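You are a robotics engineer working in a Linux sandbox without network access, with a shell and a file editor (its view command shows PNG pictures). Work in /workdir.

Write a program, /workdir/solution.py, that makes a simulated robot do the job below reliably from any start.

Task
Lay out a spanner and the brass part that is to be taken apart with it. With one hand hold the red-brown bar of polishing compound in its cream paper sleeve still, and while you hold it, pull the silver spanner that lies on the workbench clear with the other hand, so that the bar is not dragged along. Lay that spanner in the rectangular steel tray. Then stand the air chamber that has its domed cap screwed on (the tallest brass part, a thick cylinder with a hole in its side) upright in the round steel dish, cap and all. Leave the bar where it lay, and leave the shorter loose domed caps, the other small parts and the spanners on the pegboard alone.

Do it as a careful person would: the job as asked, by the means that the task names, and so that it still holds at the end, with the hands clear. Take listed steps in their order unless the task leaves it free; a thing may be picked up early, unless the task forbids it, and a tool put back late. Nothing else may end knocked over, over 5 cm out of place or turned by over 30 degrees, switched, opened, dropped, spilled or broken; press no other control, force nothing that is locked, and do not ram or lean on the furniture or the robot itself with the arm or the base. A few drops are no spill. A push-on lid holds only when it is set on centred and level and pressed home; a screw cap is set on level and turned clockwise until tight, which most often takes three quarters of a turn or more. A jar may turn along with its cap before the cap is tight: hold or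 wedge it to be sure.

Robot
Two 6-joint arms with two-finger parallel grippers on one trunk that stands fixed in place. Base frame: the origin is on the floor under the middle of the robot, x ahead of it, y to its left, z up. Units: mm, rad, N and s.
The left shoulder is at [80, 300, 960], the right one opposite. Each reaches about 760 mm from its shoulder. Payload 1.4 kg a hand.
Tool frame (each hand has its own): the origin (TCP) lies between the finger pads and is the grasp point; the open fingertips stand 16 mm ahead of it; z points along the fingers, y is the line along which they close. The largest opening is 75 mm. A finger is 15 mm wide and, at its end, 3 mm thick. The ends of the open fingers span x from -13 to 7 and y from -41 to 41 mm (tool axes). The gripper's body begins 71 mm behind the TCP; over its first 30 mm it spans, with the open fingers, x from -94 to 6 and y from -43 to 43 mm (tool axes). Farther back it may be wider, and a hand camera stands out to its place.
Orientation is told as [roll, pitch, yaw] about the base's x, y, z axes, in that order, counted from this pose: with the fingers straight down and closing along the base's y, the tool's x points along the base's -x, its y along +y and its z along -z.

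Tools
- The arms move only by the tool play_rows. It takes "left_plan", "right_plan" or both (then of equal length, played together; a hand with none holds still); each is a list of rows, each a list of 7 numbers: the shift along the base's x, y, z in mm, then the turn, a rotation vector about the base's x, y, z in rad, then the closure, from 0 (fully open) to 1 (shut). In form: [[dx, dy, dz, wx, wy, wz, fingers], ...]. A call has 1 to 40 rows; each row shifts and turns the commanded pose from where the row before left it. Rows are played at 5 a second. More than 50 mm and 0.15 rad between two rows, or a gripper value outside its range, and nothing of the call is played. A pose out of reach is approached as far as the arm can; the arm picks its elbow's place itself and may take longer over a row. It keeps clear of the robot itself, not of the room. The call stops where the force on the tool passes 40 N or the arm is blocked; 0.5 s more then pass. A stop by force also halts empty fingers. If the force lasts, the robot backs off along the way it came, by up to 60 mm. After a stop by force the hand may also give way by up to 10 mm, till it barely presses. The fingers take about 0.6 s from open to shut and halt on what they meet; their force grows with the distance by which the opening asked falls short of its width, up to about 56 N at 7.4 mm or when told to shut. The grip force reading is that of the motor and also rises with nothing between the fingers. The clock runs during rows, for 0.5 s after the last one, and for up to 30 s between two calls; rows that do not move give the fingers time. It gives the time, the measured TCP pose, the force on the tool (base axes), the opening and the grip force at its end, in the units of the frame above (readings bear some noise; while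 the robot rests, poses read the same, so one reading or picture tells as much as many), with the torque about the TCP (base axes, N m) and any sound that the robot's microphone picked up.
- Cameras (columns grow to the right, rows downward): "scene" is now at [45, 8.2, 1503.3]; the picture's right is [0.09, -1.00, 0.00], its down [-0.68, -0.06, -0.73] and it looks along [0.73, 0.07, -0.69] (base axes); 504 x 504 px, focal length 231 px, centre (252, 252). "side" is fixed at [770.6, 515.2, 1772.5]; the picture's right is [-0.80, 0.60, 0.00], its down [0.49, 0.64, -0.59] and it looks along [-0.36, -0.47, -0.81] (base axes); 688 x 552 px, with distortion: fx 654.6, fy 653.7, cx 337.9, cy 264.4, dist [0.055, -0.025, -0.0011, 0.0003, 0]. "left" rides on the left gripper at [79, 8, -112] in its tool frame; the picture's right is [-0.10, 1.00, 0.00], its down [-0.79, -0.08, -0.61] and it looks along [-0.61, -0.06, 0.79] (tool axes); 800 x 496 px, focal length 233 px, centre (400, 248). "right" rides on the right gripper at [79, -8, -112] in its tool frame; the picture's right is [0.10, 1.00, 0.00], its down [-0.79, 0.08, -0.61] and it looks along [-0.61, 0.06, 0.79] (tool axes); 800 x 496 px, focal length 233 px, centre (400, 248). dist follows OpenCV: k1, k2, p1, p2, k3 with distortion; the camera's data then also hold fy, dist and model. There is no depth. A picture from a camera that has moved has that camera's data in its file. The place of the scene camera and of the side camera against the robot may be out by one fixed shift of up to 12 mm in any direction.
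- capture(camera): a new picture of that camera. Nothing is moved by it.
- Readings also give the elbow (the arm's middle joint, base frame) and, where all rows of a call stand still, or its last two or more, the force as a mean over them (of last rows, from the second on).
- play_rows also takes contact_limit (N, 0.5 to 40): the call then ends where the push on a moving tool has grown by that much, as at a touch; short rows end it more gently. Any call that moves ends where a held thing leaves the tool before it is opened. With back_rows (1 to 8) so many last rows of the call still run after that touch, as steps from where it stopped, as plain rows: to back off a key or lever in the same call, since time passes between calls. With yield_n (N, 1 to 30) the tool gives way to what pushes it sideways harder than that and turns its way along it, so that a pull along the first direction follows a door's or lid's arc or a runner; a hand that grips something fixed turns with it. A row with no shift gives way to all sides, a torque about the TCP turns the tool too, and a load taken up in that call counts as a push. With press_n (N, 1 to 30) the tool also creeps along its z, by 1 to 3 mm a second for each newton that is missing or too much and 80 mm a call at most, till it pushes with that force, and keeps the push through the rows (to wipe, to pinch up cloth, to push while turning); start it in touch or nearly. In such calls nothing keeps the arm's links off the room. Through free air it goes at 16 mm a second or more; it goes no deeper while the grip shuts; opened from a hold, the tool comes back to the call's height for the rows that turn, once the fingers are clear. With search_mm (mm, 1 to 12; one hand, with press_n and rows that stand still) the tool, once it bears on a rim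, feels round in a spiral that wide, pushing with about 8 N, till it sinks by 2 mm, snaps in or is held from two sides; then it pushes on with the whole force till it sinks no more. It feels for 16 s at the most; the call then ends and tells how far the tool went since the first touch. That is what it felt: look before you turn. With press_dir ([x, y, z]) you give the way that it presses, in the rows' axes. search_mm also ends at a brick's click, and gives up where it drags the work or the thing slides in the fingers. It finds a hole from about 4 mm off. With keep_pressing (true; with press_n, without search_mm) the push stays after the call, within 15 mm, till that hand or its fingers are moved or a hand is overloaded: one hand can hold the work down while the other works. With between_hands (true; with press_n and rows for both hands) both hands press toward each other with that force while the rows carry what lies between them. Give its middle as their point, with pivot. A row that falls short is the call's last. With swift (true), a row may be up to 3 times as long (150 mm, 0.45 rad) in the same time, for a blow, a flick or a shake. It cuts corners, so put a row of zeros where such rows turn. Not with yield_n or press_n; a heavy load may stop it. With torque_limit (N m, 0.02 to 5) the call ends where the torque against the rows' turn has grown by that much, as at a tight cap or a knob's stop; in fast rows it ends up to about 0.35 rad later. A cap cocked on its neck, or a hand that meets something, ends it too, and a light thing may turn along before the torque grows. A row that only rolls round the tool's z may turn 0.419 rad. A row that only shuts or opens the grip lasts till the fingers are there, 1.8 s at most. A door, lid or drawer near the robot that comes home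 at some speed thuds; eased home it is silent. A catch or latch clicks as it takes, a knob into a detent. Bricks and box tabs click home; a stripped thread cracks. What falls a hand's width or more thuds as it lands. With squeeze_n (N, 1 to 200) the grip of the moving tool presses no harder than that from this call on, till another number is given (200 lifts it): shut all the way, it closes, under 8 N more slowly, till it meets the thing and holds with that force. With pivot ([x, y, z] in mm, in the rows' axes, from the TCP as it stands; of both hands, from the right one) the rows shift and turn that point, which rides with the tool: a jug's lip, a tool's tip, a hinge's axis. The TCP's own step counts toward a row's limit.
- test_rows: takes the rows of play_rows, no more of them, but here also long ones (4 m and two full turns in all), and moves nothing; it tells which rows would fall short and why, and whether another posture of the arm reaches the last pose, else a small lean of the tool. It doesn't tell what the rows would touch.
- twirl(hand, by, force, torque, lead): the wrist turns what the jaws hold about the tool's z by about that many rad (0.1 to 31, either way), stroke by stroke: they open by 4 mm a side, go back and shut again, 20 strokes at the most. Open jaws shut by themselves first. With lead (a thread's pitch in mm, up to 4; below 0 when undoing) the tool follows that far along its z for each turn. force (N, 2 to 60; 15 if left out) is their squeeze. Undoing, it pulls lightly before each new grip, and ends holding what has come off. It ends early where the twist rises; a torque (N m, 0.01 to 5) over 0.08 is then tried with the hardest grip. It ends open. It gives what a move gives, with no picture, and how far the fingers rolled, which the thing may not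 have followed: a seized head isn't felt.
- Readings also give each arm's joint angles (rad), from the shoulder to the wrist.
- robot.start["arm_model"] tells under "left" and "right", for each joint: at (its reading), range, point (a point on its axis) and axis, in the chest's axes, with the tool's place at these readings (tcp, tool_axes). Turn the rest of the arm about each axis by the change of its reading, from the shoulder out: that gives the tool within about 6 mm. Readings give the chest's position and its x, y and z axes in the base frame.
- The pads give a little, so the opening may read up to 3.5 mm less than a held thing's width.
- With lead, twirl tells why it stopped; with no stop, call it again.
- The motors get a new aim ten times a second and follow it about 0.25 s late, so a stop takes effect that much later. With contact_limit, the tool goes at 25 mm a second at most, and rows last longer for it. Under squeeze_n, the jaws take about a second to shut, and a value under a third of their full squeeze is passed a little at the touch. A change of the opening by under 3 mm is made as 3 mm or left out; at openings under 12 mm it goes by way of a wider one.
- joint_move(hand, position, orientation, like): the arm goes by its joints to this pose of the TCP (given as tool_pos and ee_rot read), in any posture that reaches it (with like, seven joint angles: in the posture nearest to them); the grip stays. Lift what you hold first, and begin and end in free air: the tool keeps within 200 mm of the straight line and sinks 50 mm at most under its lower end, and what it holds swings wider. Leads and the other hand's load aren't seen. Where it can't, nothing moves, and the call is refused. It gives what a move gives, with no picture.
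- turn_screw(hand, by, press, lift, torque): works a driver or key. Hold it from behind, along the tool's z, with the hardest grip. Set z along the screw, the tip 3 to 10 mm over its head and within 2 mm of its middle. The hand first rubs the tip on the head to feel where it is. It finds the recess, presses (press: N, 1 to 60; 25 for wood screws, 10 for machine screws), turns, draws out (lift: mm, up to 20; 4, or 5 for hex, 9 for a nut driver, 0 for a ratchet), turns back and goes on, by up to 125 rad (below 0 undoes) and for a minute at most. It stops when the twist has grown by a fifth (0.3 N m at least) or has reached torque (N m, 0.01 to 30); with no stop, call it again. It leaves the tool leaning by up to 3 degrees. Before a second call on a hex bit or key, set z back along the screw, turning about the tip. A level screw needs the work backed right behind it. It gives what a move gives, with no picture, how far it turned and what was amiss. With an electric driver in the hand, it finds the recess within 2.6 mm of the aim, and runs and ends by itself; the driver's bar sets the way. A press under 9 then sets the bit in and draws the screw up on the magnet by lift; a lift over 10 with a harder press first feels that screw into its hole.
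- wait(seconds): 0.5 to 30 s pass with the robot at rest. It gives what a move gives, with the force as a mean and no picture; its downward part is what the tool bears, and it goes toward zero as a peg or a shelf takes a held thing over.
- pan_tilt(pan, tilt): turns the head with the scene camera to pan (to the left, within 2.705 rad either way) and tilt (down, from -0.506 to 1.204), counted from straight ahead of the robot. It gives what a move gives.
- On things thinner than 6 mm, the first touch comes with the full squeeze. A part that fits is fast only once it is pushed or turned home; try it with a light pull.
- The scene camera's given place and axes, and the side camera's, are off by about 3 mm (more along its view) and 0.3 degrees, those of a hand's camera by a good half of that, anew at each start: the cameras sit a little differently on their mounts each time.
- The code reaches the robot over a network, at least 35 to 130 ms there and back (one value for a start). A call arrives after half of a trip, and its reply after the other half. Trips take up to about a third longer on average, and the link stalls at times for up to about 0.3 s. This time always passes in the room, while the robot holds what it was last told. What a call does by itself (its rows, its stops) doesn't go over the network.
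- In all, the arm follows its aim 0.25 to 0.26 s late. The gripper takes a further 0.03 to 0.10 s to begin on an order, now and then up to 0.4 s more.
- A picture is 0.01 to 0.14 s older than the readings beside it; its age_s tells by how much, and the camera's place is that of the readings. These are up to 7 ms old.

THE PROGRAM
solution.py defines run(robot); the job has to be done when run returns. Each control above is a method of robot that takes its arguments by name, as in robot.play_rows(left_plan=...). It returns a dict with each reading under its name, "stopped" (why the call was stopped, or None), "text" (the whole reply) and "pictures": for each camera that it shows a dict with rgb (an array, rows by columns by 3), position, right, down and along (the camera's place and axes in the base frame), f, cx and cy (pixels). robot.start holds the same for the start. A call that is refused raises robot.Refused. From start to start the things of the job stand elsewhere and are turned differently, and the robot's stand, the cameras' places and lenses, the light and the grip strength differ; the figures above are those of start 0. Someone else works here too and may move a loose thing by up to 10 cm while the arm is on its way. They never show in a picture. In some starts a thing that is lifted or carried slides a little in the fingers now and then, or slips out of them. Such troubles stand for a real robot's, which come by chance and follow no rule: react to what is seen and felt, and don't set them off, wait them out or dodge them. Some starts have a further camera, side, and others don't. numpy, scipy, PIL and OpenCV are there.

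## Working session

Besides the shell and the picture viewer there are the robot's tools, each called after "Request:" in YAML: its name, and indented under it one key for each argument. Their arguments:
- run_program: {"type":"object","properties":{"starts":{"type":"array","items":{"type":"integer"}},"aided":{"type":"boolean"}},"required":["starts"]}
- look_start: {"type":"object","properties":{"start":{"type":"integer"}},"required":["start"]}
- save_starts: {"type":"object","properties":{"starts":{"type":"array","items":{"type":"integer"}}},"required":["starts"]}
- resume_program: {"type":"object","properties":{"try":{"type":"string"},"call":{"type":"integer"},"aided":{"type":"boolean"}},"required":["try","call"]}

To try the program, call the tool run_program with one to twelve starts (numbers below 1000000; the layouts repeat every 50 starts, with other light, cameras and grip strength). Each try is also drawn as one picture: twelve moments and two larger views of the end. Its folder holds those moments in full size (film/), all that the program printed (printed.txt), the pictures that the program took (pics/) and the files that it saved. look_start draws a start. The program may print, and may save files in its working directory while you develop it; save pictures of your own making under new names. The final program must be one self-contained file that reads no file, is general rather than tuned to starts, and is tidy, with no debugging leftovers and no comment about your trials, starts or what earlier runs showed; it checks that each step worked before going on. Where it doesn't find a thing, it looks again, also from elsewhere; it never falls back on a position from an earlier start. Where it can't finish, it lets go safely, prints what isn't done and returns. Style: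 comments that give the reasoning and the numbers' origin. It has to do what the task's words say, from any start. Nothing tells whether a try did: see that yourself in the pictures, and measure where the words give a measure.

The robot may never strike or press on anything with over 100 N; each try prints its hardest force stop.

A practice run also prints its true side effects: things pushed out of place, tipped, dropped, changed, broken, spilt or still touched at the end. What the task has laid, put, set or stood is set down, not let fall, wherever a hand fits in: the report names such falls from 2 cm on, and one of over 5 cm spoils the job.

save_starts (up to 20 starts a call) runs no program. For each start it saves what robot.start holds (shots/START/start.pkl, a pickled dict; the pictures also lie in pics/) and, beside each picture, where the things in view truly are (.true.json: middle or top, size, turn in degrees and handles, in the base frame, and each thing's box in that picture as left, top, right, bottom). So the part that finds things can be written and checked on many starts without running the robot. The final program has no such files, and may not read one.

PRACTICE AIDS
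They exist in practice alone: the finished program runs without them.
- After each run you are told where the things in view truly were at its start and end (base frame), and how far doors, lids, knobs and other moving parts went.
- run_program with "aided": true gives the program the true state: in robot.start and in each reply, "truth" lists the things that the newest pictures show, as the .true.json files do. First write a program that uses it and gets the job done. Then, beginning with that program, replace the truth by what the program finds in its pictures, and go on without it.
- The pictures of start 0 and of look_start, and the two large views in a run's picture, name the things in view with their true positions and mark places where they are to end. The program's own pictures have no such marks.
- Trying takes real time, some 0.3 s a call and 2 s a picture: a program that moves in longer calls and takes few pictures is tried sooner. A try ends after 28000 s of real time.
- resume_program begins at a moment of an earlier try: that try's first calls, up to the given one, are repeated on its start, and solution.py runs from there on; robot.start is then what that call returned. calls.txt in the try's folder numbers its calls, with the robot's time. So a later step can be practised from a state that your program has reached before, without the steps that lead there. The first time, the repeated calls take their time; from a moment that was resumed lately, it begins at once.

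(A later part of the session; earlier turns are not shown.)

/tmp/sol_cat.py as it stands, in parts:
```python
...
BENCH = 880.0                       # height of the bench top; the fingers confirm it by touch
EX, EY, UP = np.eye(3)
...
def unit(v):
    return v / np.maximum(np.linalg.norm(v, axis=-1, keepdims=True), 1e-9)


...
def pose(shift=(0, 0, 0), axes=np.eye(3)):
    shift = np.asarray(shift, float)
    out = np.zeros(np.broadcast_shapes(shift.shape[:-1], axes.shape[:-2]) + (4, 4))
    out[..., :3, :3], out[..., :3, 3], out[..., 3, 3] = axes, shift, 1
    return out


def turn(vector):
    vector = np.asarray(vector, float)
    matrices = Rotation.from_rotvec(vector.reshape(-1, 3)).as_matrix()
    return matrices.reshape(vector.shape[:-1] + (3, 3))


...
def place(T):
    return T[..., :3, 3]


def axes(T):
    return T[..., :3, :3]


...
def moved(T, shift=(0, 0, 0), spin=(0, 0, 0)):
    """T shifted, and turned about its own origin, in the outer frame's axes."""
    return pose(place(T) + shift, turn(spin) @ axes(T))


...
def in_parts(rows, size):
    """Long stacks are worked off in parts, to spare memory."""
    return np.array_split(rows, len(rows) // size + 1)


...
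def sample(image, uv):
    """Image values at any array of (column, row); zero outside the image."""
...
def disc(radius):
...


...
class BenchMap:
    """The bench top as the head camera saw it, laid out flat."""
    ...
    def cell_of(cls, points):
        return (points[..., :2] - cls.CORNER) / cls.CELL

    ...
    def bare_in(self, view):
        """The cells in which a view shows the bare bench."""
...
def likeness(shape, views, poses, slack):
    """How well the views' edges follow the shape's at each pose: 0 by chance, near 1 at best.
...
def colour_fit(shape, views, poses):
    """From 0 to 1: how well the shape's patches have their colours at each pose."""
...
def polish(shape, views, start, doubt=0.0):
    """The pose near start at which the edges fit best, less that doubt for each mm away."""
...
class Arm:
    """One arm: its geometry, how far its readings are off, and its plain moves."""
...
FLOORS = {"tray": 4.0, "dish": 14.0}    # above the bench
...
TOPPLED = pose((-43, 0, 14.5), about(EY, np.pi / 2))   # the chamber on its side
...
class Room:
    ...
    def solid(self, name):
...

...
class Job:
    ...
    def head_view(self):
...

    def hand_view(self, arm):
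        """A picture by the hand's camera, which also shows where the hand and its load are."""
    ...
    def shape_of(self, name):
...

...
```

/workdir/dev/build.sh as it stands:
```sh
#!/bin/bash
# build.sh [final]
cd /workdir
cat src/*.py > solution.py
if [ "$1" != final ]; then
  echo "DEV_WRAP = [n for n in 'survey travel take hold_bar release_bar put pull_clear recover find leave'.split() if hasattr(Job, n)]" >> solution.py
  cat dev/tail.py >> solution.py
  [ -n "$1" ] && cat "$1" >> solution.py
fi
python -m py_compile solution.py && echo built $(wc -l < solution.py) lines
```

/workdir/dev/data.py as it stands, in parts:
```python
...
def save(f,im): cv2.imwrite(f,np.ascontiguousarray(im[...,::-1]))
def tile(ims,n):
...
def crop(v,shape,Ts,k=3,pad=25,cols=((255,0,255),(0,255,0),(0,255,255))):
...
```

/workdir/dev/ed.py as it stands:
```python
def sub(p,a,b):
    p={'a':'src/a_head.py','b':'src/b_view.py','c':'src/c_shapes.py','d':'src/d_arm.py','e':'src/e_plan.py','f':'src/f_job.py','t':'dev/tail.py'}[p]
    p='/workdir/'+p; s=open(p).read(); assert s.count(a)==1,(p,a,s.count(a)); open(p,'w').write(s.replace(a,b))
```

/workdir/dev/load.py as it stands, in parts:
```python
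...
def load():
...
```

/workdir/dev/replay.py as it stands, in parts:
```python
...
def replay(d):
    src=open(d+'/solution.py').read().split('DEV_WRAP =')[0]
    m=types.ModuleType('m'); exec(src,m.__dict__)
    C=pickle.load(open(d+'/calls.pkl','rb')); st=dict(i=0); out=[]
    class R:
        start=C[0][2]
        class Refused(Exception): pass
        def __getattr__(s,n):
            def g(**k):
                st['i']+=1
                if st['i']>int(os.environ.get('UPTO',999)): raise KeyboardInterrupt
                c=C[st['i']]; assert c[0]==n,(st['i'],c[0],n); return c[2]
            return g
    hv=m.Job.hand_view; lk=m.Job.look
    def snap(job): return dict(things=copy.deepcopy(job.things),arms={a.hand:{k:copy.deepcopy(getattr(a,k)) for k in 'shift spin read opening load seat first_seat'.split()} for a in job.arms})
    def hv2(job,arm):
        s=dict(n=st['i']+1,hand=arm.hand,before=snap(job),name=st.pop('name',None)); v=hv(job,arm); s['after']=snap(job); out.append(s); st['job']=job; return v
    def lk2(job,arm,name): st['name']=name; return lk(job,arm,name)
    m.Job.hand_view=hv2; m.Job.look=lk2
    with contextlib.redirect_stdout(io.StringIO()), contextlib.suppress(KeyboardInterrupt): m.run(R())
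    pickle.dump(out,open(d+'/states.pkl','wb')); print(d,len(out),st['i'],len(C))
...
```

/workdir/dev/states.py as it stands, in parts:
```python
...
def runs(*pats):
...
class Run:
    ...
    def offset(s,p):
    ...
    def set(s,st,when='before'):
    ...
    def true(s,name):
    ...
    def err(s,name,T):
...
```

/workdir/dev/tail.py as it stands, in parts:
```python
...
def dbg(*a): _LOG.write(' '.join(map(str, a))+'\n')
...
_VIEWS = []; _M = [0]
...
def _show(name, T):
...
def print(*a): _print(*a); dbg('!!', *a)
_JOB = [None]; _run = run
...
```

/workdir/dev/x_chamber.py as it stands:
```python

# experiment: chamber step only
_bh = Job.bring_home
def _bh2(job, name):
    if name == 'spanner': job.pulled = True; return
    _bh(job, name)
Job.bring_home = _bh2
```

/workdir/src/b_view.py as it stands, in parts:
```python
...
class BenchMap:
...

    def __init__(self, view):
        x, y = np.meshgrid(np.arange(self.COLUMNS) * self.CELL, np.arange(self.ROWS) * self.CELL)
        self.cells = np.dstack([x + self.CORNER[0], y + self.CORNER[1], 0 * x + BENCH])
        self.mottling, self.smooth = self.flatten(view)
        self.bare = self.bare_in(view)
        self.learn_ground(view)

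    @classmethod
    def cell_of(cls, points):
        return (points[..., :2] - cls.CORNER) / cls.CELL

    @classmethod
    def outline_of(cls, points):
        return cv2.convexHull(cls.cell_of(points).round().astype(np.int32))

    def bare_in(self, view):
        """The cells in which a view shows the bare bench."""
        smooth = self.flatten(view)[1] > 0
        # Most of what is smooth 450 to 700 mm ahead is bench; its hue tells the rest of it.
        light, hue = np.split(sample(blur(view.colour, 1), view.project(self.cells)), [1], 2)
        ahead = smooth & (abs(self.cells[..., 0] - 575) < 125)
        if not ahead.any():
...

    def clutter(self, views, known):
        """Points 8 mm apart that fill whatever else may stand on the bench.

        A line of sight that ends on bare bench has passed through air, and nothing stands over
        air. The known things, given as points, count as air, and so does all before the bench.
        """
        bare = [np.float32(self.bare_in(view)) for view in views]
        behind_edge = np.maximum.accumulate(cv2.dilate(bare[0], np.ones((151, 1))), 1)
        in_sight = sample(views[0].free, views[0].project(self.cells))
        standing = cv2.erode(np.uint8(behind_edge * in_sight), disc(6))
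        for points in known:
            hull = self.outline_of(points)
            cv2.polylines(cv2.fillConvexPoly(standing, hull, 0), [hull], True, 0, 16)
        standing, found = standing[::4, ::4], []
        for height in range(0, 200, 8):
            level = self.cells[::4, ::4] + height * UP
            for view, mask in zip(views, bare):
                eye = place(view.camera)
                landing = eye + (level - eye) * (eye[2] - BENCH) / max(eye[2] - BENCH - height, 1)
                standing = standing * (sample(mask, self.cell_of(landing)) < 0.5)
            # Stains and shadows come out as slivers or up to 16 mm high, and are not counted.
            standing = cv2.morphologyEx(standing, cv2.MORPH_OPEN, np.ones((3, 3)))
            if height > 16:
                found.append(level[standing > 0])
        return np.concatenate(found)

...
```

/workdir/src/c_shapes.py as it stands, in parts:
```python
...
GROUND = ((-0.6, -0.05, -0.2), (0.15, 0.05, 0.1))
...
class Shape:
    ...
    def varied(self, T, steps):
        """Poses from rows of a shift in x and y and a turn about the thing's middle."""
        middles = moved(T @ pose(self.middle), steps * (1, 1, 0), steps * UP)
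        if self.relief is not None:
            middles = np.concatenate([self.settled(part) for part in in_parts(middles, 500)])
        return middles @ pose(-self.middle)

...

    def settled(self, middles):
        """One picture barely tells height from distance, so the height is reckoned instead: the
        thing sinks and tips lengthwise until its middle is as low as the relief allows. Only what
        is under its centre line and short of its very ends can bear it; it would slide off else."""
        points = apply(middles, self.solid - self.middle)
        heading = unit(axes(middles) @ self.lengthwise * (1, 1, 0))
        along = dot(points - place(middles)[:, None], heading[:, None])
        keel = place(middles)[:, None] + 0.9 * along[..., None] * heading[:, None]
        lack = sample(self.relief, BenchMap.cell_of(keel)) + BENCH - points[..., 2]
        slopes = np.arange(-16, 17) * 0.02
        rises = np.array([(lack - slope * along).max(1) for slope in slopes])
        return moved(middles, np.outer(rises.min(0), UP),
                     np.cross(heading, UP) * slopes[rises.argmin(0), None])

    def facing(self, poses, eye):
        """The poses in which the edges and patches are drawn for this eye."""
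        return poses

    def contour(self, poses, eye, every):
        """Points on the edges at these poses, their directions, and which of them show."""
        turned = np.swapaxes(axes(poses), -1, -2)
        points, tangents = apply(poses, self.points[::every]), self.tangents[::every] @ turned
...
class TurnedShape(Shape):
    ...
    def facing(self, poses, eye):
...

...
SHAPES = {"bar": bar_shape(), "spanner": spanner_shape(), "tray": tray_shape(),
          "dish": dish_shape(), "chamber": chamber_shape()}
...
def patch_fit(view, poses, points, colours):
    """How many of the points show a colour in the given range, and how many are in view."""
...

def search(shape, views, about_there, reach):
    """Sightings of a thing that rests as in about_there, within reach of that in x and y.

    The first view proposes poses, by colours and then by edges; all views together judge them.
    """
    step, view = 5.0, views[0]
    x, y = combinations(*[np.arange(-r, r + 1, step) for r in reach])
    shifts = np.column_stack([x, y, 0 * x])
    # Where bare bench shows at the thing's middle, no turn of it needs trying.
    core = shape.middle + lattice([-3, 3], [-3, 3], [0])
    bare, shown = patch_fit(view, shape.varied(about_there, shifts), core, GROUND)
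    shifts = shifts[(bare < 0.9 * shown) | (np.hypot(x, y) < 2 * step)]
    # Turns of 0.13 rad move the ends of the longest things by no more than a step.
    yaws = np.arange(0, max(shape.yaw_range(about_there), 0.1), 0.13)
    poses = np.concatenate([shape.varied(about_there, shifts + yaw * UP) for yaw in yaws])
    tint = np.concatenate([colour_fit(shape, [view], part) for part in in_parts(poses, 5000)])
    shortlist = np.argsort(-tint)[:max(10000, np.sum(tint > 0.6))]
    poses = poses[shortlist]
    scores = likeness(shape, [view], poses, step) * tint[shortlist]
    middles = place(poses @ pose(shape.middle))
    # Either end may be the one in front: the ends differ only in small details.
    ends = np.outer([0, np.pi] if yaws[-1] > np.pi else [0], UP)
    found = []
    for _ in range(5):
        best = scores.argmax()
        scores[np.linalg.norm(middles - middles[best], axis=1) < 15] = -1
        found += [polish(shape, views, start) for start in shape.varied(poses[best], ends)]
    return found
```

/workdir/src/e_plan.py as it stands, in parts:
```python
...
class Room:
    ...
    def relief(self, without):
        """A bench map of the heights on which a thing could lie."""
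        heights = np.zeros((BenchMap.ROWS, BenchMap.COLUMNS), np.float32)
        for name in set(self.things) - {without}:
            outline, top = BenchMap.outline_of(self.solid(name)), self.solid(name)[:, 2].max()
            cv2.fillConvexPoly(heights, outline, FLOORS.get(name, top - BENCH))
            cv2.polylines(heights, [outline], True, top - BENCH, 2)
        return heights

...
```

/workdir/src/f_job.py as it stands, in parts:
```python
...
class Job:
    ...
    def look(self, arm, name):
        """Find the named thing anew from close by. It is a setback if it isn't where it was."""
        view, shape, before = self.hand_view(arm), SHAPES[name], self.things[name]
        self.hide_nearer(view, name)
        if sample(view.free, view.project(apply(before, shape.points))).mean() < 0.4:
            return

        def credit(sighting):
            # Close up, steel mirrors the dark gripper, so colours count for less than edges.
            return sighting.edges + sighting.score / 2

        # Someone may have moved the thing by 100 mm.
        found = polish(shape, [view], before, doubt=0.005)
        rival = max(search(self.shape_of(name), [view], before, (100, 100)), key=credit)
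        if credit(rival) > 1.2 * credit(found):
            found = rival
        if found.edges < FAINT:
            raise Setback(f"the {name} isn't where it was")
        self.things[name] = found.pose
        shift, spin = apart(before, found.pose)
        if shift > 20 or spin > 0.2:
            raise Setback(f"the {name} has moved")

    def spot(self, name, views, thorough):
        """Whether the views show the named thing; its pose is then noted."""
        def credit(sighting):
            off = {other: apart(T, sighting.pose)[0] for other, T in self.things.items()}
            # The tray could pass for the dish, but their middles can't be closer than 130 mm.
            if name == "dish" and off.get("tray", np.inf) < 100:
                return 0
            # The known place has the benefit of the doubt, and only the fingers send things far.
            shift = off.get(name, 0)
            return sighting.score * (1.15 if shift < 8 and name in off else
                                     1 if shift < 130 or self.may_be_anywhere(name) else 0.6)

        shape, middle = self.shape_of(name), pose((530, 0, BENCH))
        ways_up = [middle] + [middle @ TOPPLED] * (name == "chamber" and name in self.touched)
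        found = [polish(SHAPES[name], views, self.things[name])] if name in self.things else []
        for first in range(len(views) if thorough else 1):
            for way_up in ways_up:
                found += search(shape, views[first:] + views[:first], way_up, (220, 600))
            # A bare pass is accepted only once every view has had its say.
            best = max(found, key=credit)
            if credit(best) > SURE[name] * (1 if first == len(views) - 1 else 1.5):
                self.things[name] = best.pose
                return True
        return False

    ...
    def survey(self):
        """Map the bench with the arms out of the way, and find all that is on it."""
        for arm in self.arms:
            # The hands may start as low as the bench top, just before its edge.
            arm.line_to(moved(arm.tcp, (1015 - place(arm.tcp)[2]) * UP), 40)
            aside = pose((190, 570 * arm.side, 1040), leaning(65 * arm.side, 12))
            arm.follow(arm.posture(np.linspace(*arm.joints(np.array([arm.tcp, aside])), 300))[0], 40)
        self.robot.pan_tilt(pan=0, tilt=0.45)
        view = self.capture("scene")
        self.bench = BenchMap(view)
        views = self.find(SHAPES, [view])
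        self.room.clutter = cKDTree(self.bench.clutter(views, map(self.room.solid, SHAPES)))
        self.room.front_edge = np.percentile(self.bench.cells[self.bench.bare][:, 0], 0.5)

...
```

View /tmp/o.png

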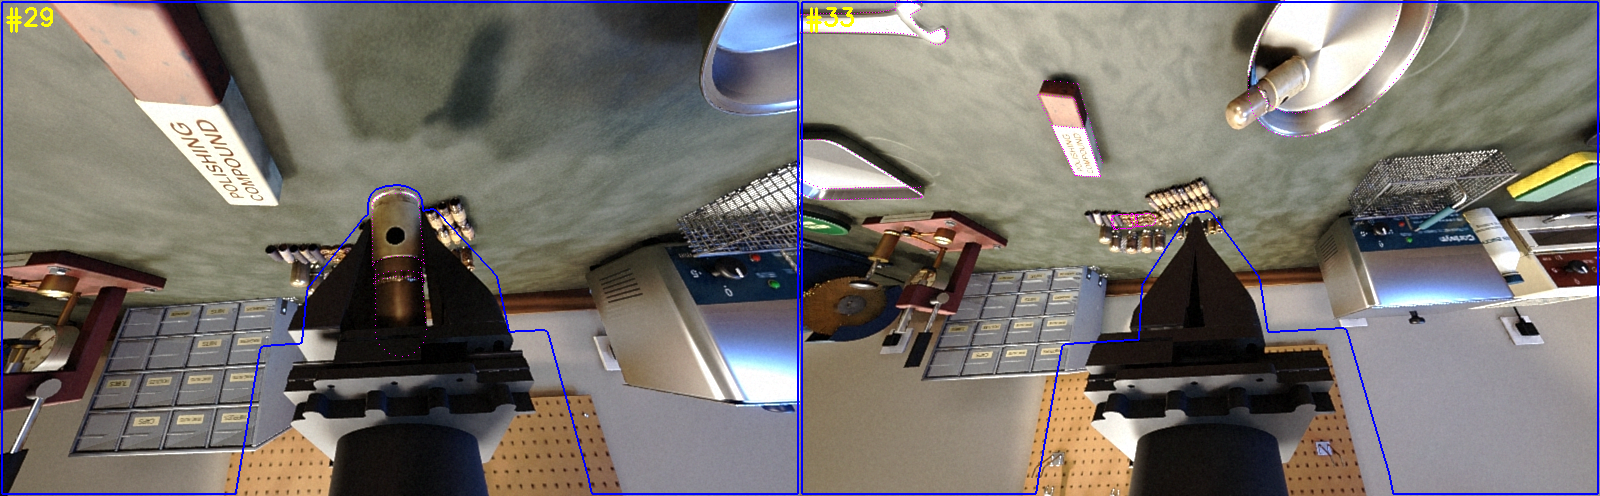

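```bash
cd /workdir/dev; export OMP_NUM_THREADS=1 OPENBLAS_NUM_THREADS=1; python - <<'E'
from ed import sub
s=open('../src/c_shapes.py').read()
a=s.index('    def settled(self, middles):'); b=s.index('    def facing(self, poses, eye):')
sub('c',s[a:b],'''    def settled(self, middles):
        """One picture barely tells height from distance, so the height is reckoned instead: the
        thing sinks and tips lengthwise until its middle is as low as the relief allows. Only what
        is under its centre line and short of its very ends can bear it; it would slide off else."""
        axis = axes(middles) @ self.lengthwise
        heading = unit(axis * (1, 1, 0)) * (axis[:, 2:] < 0.99)
        hinge = np.cross(heading, UP)
        level = moved(middles, 0, -hinge * np.arcsin(np.clip(axis[:, 2:], -1, 1)))
        body = (self.solid - self.middle) @ axes(level[0]).T
        length, depth = 0.9 * (body @ heading[0]).max(), -body[:, 2].min()
        along = np.arange(-length, length + 1, 3)
        keel = place(middles)[:, None] + along[:, None] * heading[:, None]
        profile = BENCH + sample(self.relief, BenchMap.cell_of(keel))
        leans = np.arange(-40, 41) * 0.02
        heights = np.array([(profile - along * np.tan(lean) + depth / np.cos(lean))[
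            :, abs(along - depth * np.sin(lean)) <= max(length * np.cos(lean), depth)].max(1)
            for lean in leans])
        return moved(level, np.outer(heights.min(0) - place(level)[:, 2], UP),
                     hinge * leans[heights.argmin(0), None])

''')
sub('c','''            middles = np.concatenate([self.settled(part) for part in in_parts(middles, 500)])
''','''            middles = self.settled(middles)
''')
sub('c','''def search(shape, views, about_there, reach):
    """Sightings of a thing that rests as in about_there, within reach of that in x and y.
''','''def search(shape, views, about_there, reach, vacant):
    """Sightings of a thing that rests as in about_there, within reach of that in x and y, and
    with its middle on vacant cells of the bench map.
''')
sub('c','''    bare, shown = patch_fit(view, shape.varied(about_there, shifts), core, GROUND)
    shifts = shifts[(bare < 0.9 * shown) | (np.hypot(x, y) < 2 * step)]
''','''    poses = shape.varied(about_there, shifts)
    bare, shown = patch_fit(view, poses, core, GROUND)
    allowed = sample(vacant, BenchMap.cell_of(place(poses @ pose(shape.middle)))) > 0
    shifts = shifts[(bare < 0.9 * shown) & allowed | (np.hypot(x, y) < 2 * step)]
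''')
sub('b','''        self.bare = self.bare_in(view)
''','''        self.bare = self.bare_in(view)
        self.vacant = np.ones_like(self.bare, np.uint8)
''')
sub('b','''    def clutter(self, views, known):
''','''    def rule_out_the_rest(self, known):
        """Things may come to lie on bare bench or about the known things, given as points, but
        what else is there stays there, such as the brass parts that look like a fallen chamber."""
        self.vacant = cv2.dilate(np.uint8(self.bare), disc(6))
        for points in known:
            self.paint(self.vacant, points, 1, 40)

    def clutter(self, views, known):
''')
sub('b','''            hull = self.outline_of(points)
            cv2.polylines(cv2.fillConvexPoly(standing, hull, 0), [hull], True, 0, 16)
''','''            self.paint(standing, points, 0, 16)
''')
sub('b','''    @classmethod
    def outline_of(cls, points):
        return cv2.convexHull(cls.cell_of(points).round().astype(np.int32))
''','''    @classmethod
    def paint(cls, cells, points, value, margin, border=None):
        """Fill the points' hull, and draw a border that reaches margin mm to either side."""
        hull = cv2.convexHull(cls.cell_of(points).round().astype(np.int32))
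        cv2.fillConvexPoly(cells, hull, value)
        cv2.polylines(cells, [hull], True, border or value, int(2 * margin / cls.CELL))
''')
sub('e','''            outline, top = BenchMap.outline_of(self.solid(name)), self.solid(name)[:, 2].max()
            cv2.fillConvexPoly(heights, outline, FLOORS.get(name, top - BENCH))
            cv2.polylines(heights, [outline], True, top - BENCH, 2)
''','''            top = self.solid(name)[:, 2].max() - BENCH
            BenchMap.paint(heights, self.solid(name), FLOORS.get(name, top), 2, border=top)
''')
sub('f','''search(self.shape_of(name), [view], before, (100, 100)), key=credit)''','''search(self.shape_of(name), [view], before, (100, 100), self.bench.vacant),
                    key=credit)''')
sub('f','''way_up, (220, 600))''','''way_up, (220, 600),
                                self.bench.vacant)''')
sub('f','''        self.room.clutter = cKDTree(self.bench.clutter(views, map(self.room.solid, SHAPES)))
''','''        known = [self.room.solid(name) for name in SHAPES]
        self.bench.rule_out_the_rest(known)
        self.room.clutter = cKDTree(self.bench.clutter(views, known))
''')
E
./build.sh; UPTO=36 python replay.py 018_start51; sed -i 's/        th=s.S\[2\]\[.before.\]\[.things.\];/        th=s.S[2]["before"]["things"]; s.job.bench.rule_out_the_rest([apply(th[n],SHAPES[n].solid) for n in th]);/' states.py; grep -n rule_out states.py | cut -c1-100
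cat > t_drop.py <<'E'
from states import *
R=next(runs('018_start51')); job=R.job
st={s['n']:s for s in R.S}
arm=R.set(st[33]); job.touched.add('chamber'); job.room.front_edge=360
R.n=32; hv=job.head_view(); R.n=33; v=job.hand_view(arm); R.n=34; v2=job.hand_view(job.arms[1]); V=[hv,v,v2]
S=job.shape_of('chamber'); mid=pose((530,0,BENCH))
for k in range(2):
  for up in (mid,mid@TOPPLED):
    t=time.time(); F=search(S,V[k:]+V[:k],up,(220,600),job.bench.vacant); F.sort(key=lambda f:-f.score)
    print(k,'%.1fs'%(time.time()-t))
    for f in F[:4]: print('   e%.2f s%.2f'%f[1:],R.err('chamber',f.pose),f.pose[:3,2])
E
python t_drop.py
```

```text
built 1714 lines
17:        th=s.S[2]["before"]["things"]; s.job.bench.rule_out_the_rest([apply(th[n],SHAPES[n].solidTraceback (most recent call last):
  File "/workdir/dev/replay.py", line 26, in <module>
    if not os.path.exists(d+'/states.pkl'): replay(d)
                                            ~~~~~~^^^
  File "/workdir/dev/replay.py", line 22, in replay
    with contextlib.redirect_stdout(io.StringIO()), contextlib.suppress(KeyboardInterrupt): m.run(R())
                                                                                            ~~~~~^^^^^
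  File "<string>", line 1566, in run
  File "<string>", line 1539, in bring_home
  File "<string>", line 1456, in fetch
  File "<string>", line 1426, in hold_bar
  File "<string>", line 1394, in take
  File "<string>", line 1382, in travel
  File "<string>", line 802, in follow
  File "<string>", line 786, in play
  File "/workdir/dev/replay.py", line 14, in g
    c=C[st['i']]; assert c[0]==n,(st['i'],c[0],n); return c[2]
                         ^^^^^^^
AssertionError: (12, 'capture', 'play_rows')
Traceback (most recent call last):
  File "/workdir/dev/t_drop.py", line 2, in <module>
    R=next(runs('018_start51')); job=R.job
StopIteration
```

```bash
cd /workdir/dev; export OMP_NUM_THREADS=1 OPENBLAS_NUM_THREADS=1; python - <<'E'
s=open('replay.py').read()
s=s.replace("src=open(d+'/solution.py').read().split('DEV_WRAP =')[0]","full=open(d+'/solution.py').read(); src=full.split('DEV_WRAP =')[0]+'\\ndbg=print\\n'+('#'+full.split('# experiment',1)[1] if '# experiment' in full else '')")
open('replay.py','w').write(s)
E
UPTO=36 python replay.py 018_start51; python t_drop.py
```

```text
/workdir/runs/018_start51 10 37 128
0 0.7s
   e0.18 s0.06 [ 249.77 -321.85  -17.      0.    -56.  ] [0. 0. 1.]
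   e0.18 s0.06 [ 249.89 -321.75  -17.      0.    -56.  ] [0. 0. 1.]
   e0.15 s0.05 [-37.86 -35.7    4.     0.   -56.  ] [0. 0. 1.]
   e0.09 s0.04 [-54.88 -61.75 -17.     0.   -56.  ] [0. 0. 1.]
0 3.1s
   e0.41 s0.24 [-47.49 -34.14 -17.19   0.   -10.69] [-0.71 -0.04  0.7 ]
   e0.42 s0.23 [-66.43 -46.94  11.05   0.    74.11] [ 0.74  0.18 -0.64]
   e0.34 s0.21 [-33.71 -38.9  -17.85   0.   -10.69] [-0.69 -0.17  0.7 ]
   e0.33 s0.20 [-37.73 -38.3  -17.85   0.   -10.69] [-0.66 -0.27  0.7 ]
1 0.2s
   e0.11 s0.07 [-45.83 -42.1  -17.     0.   -56.  ] [0. 0. 1.]
   e0.08 s0.04 [-49.98 -50.25 -17.     0.   -56.  ] [0. 0. 1.]
   e0.08 s0.04 [ 245.39 -211.57  -17.      0.    -56.  ] [0. 0. 1.]
   e0.08 s0.03 [ 189.34 -670.    -17.      0.    -56.  ] [0. 0. 1.]
1 2.1s
   e0.43 s0.24 [-66.96 -44.01  11.05   0.    74.11] [ 0.76  0.12 -0.64]
   e0.42 s0.23 [-66.42 -47.23  11.05   0.    74.11] [ 0.74  0.19 -0.64]
   e0.41 s0.22 [-45.54 -34.66 -16.95   0.    -4.96] [-0.78 -0.01  0.63]
   e0.34 s0.21 [-33.73 -38.86 -17.85   0.   -10.69] [-0.69 -0.17  0.7 ]
```

```bash
cd /workdir/dev; export OMP_NUM_THREADS=1 OPENBLAS_NUM_THREADS=1; cat >> t_drop.py <<'E'
from scipy.spatial.transform import Rotation
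t=R.true('chamber'); c=np.array(t['centre']); cap=np.array([457,347,941.]); ax=unit(cap-c); c=c+R.offset(c)
Tt=pose(c-21*ax,turn(unit(np.cross(UP,ax))*np.arccos(ax[2])))
print('true',likeness(S,V,Tt[None],.25),colour_fit(S,V,Tt[None]))
f=polish(SHAPES['chamber'],V,Tt); print('plain',f[1:],R.err('chamber',f.pose))
f=polish(S,V,Tt); print('settled',f[1:],R.err('chamber',f.pose),R.err('chamber',S.varied(Tt,np.zeros((1,3)))[0]))
print(job.things['dish'][:3,3])
ims=[crop(v,S,[F[0].pose,Tt,f.pose],k=6 if v is hv else 3,pad=20 if v is hv else 60) for v in V[:2]]
save('/tmp/o.png',tile(ims,2))
E
python t_drop.py | tail -4
```

```text
true [0.28] [0.26]
plain (np.float64(0.32807704730065873), np.float64(0.11177513582088137)) [-0.9  -1.45  0.    0.    0.11]
settled (np.float64(0.3066726312710126), np.float64(0.06450547988498062)) [ 1.17  3.83 -4.42  0.   -0.38] [ 0.04 -0.36 -3.75  0.   -1.52]
[442.05 428.   880.  ]
```

View /tmp/o.png

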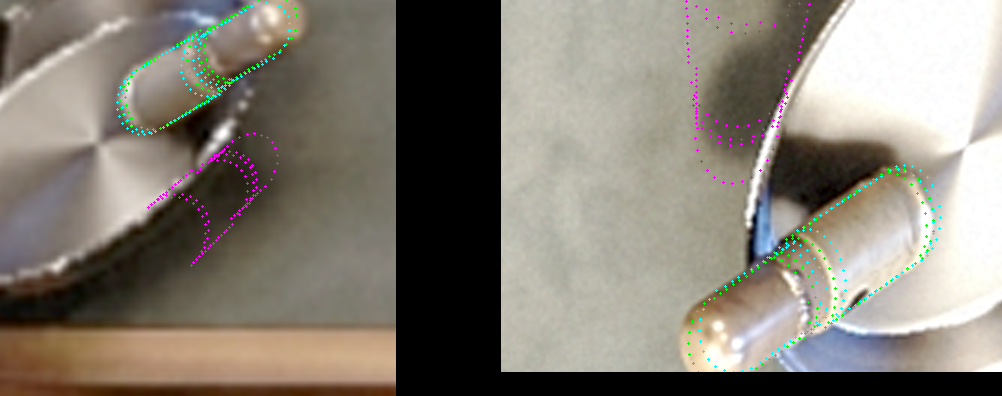

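```bash
cd /workdir/dev; cat > x_drop_common.py <<'E'
_RNG = np.random.default_rng(); _DROPS = [0]; _ARMED = [False]
_play0 = Arm.play
def _play1(arm, steps, closures=None, **o):
    if _ARMED[0] and arm.load == DROP_WHAT and closures is None and len(steps) >= 3:
        _ARMED[0] = False; _DROPS[0] += 1
        k = max(int(_RNG.uniform(*DROP_SHARE)*len(steps)), 1); steps = np.pad(steps, ((0, 3), (0, 0)))[:k+2]
        dbg('  DROP at row', k); load, arm.load = arm.load, None
        _play0(arm, steps, [1]*k+[1-(arm.opening+14)/75]*2); arm.load = load
        return _play0(arm, np.zeros((5, 6)), [1]*5)
    _play0(arm, steps, closures, **o)
Arm.play = _play1
_put0 = Job.put
def _put1(job, arm):
    _ARMED[0] = arm.load == DROP_WHAT and _DROPS[0] < DROP_COUNT; _put0(job, arm)
Job.put = _put1
E
cat > x_truth_chamber.py <<'E'
_OFF = [None]
def _true_chamber(job):
    T = _JOB[0].truth; c = np.array(T['air chamber']['centre'], float); ax = unit(np.array(T['domed cap']['centre'])-c)
    off = (place(job.things['dish'])-T['steel parts dish']['centre'])*(1, 1, 0)
    if T['air chamber']['tilt'] < 3: ax = UP
    return pose(c+off-21*ax, turn(unit(np.cross(UP, ax))*np.arccos(min(ax[2], 1))))
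_spot0 = Job.spot
def _spot1(job, name, views, thorough):
    if name == 'chamber' and _DROPS[0]:
        job.things[name] = _true_chamber(job); dbg('  TRUTH', _show(name, job.things[name])); return True
    return _spot0(job, name, views, thorough) if not _DROPS[0] or name == 'dish' else True
Job.spot = _spot1
_look0 = Job.look
def _look1(job, arm, name):
    if name == 'chamber' and _DROPS[0]:
        job.hand_view(arm); T = _true_chamber(job); job.things[name] = polish(SHAPES[name], [_VIEWS[-1]], T, .03).pose; _VIEWS[-1].found.append((SHAPES[name], job.things[name])); dbg('  TRUTH', _show(name, T), _show(name, job.things[name]))
    else: _look0(job, arm, name)
Job.look = _look1
E
(cat x_chamber.py; echo "DROP_WHAT, DROP_COUNT, DROP_SHARE = 'chamber', 2, (.2, 1.05)"; cat x_drop_common.py x_truth_chamber.py) > x_1.py; ./build.sh dev/x_1.py; python - <<'E'
import pickle
C=pickle.load(open('/workdir/runs/018_start51/calls.pkl','rb'))
print([t for t in C[33][2]['truth'] if 'cap' in t['name'] or 'chamber' in t['name']])
E
```

```text
built 1755 lines
[{'name': 'air chamber', 'centre': [453.0, 381.0, 918.0], 'size': [30.0, 30.0, 42.0], 'yaw': -8.0, 'tilt': 56, 'foot_top_z': [890.0, 946.0]}, {'name': 'domed cap', 'centre': [457.0, 347.0, 941.0], 'size': [28.0, 28.0, 50.0], 'yaw': -8.0, 'tilt': 56, 'foot_top_z': [912.0, 970.0]}]
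```

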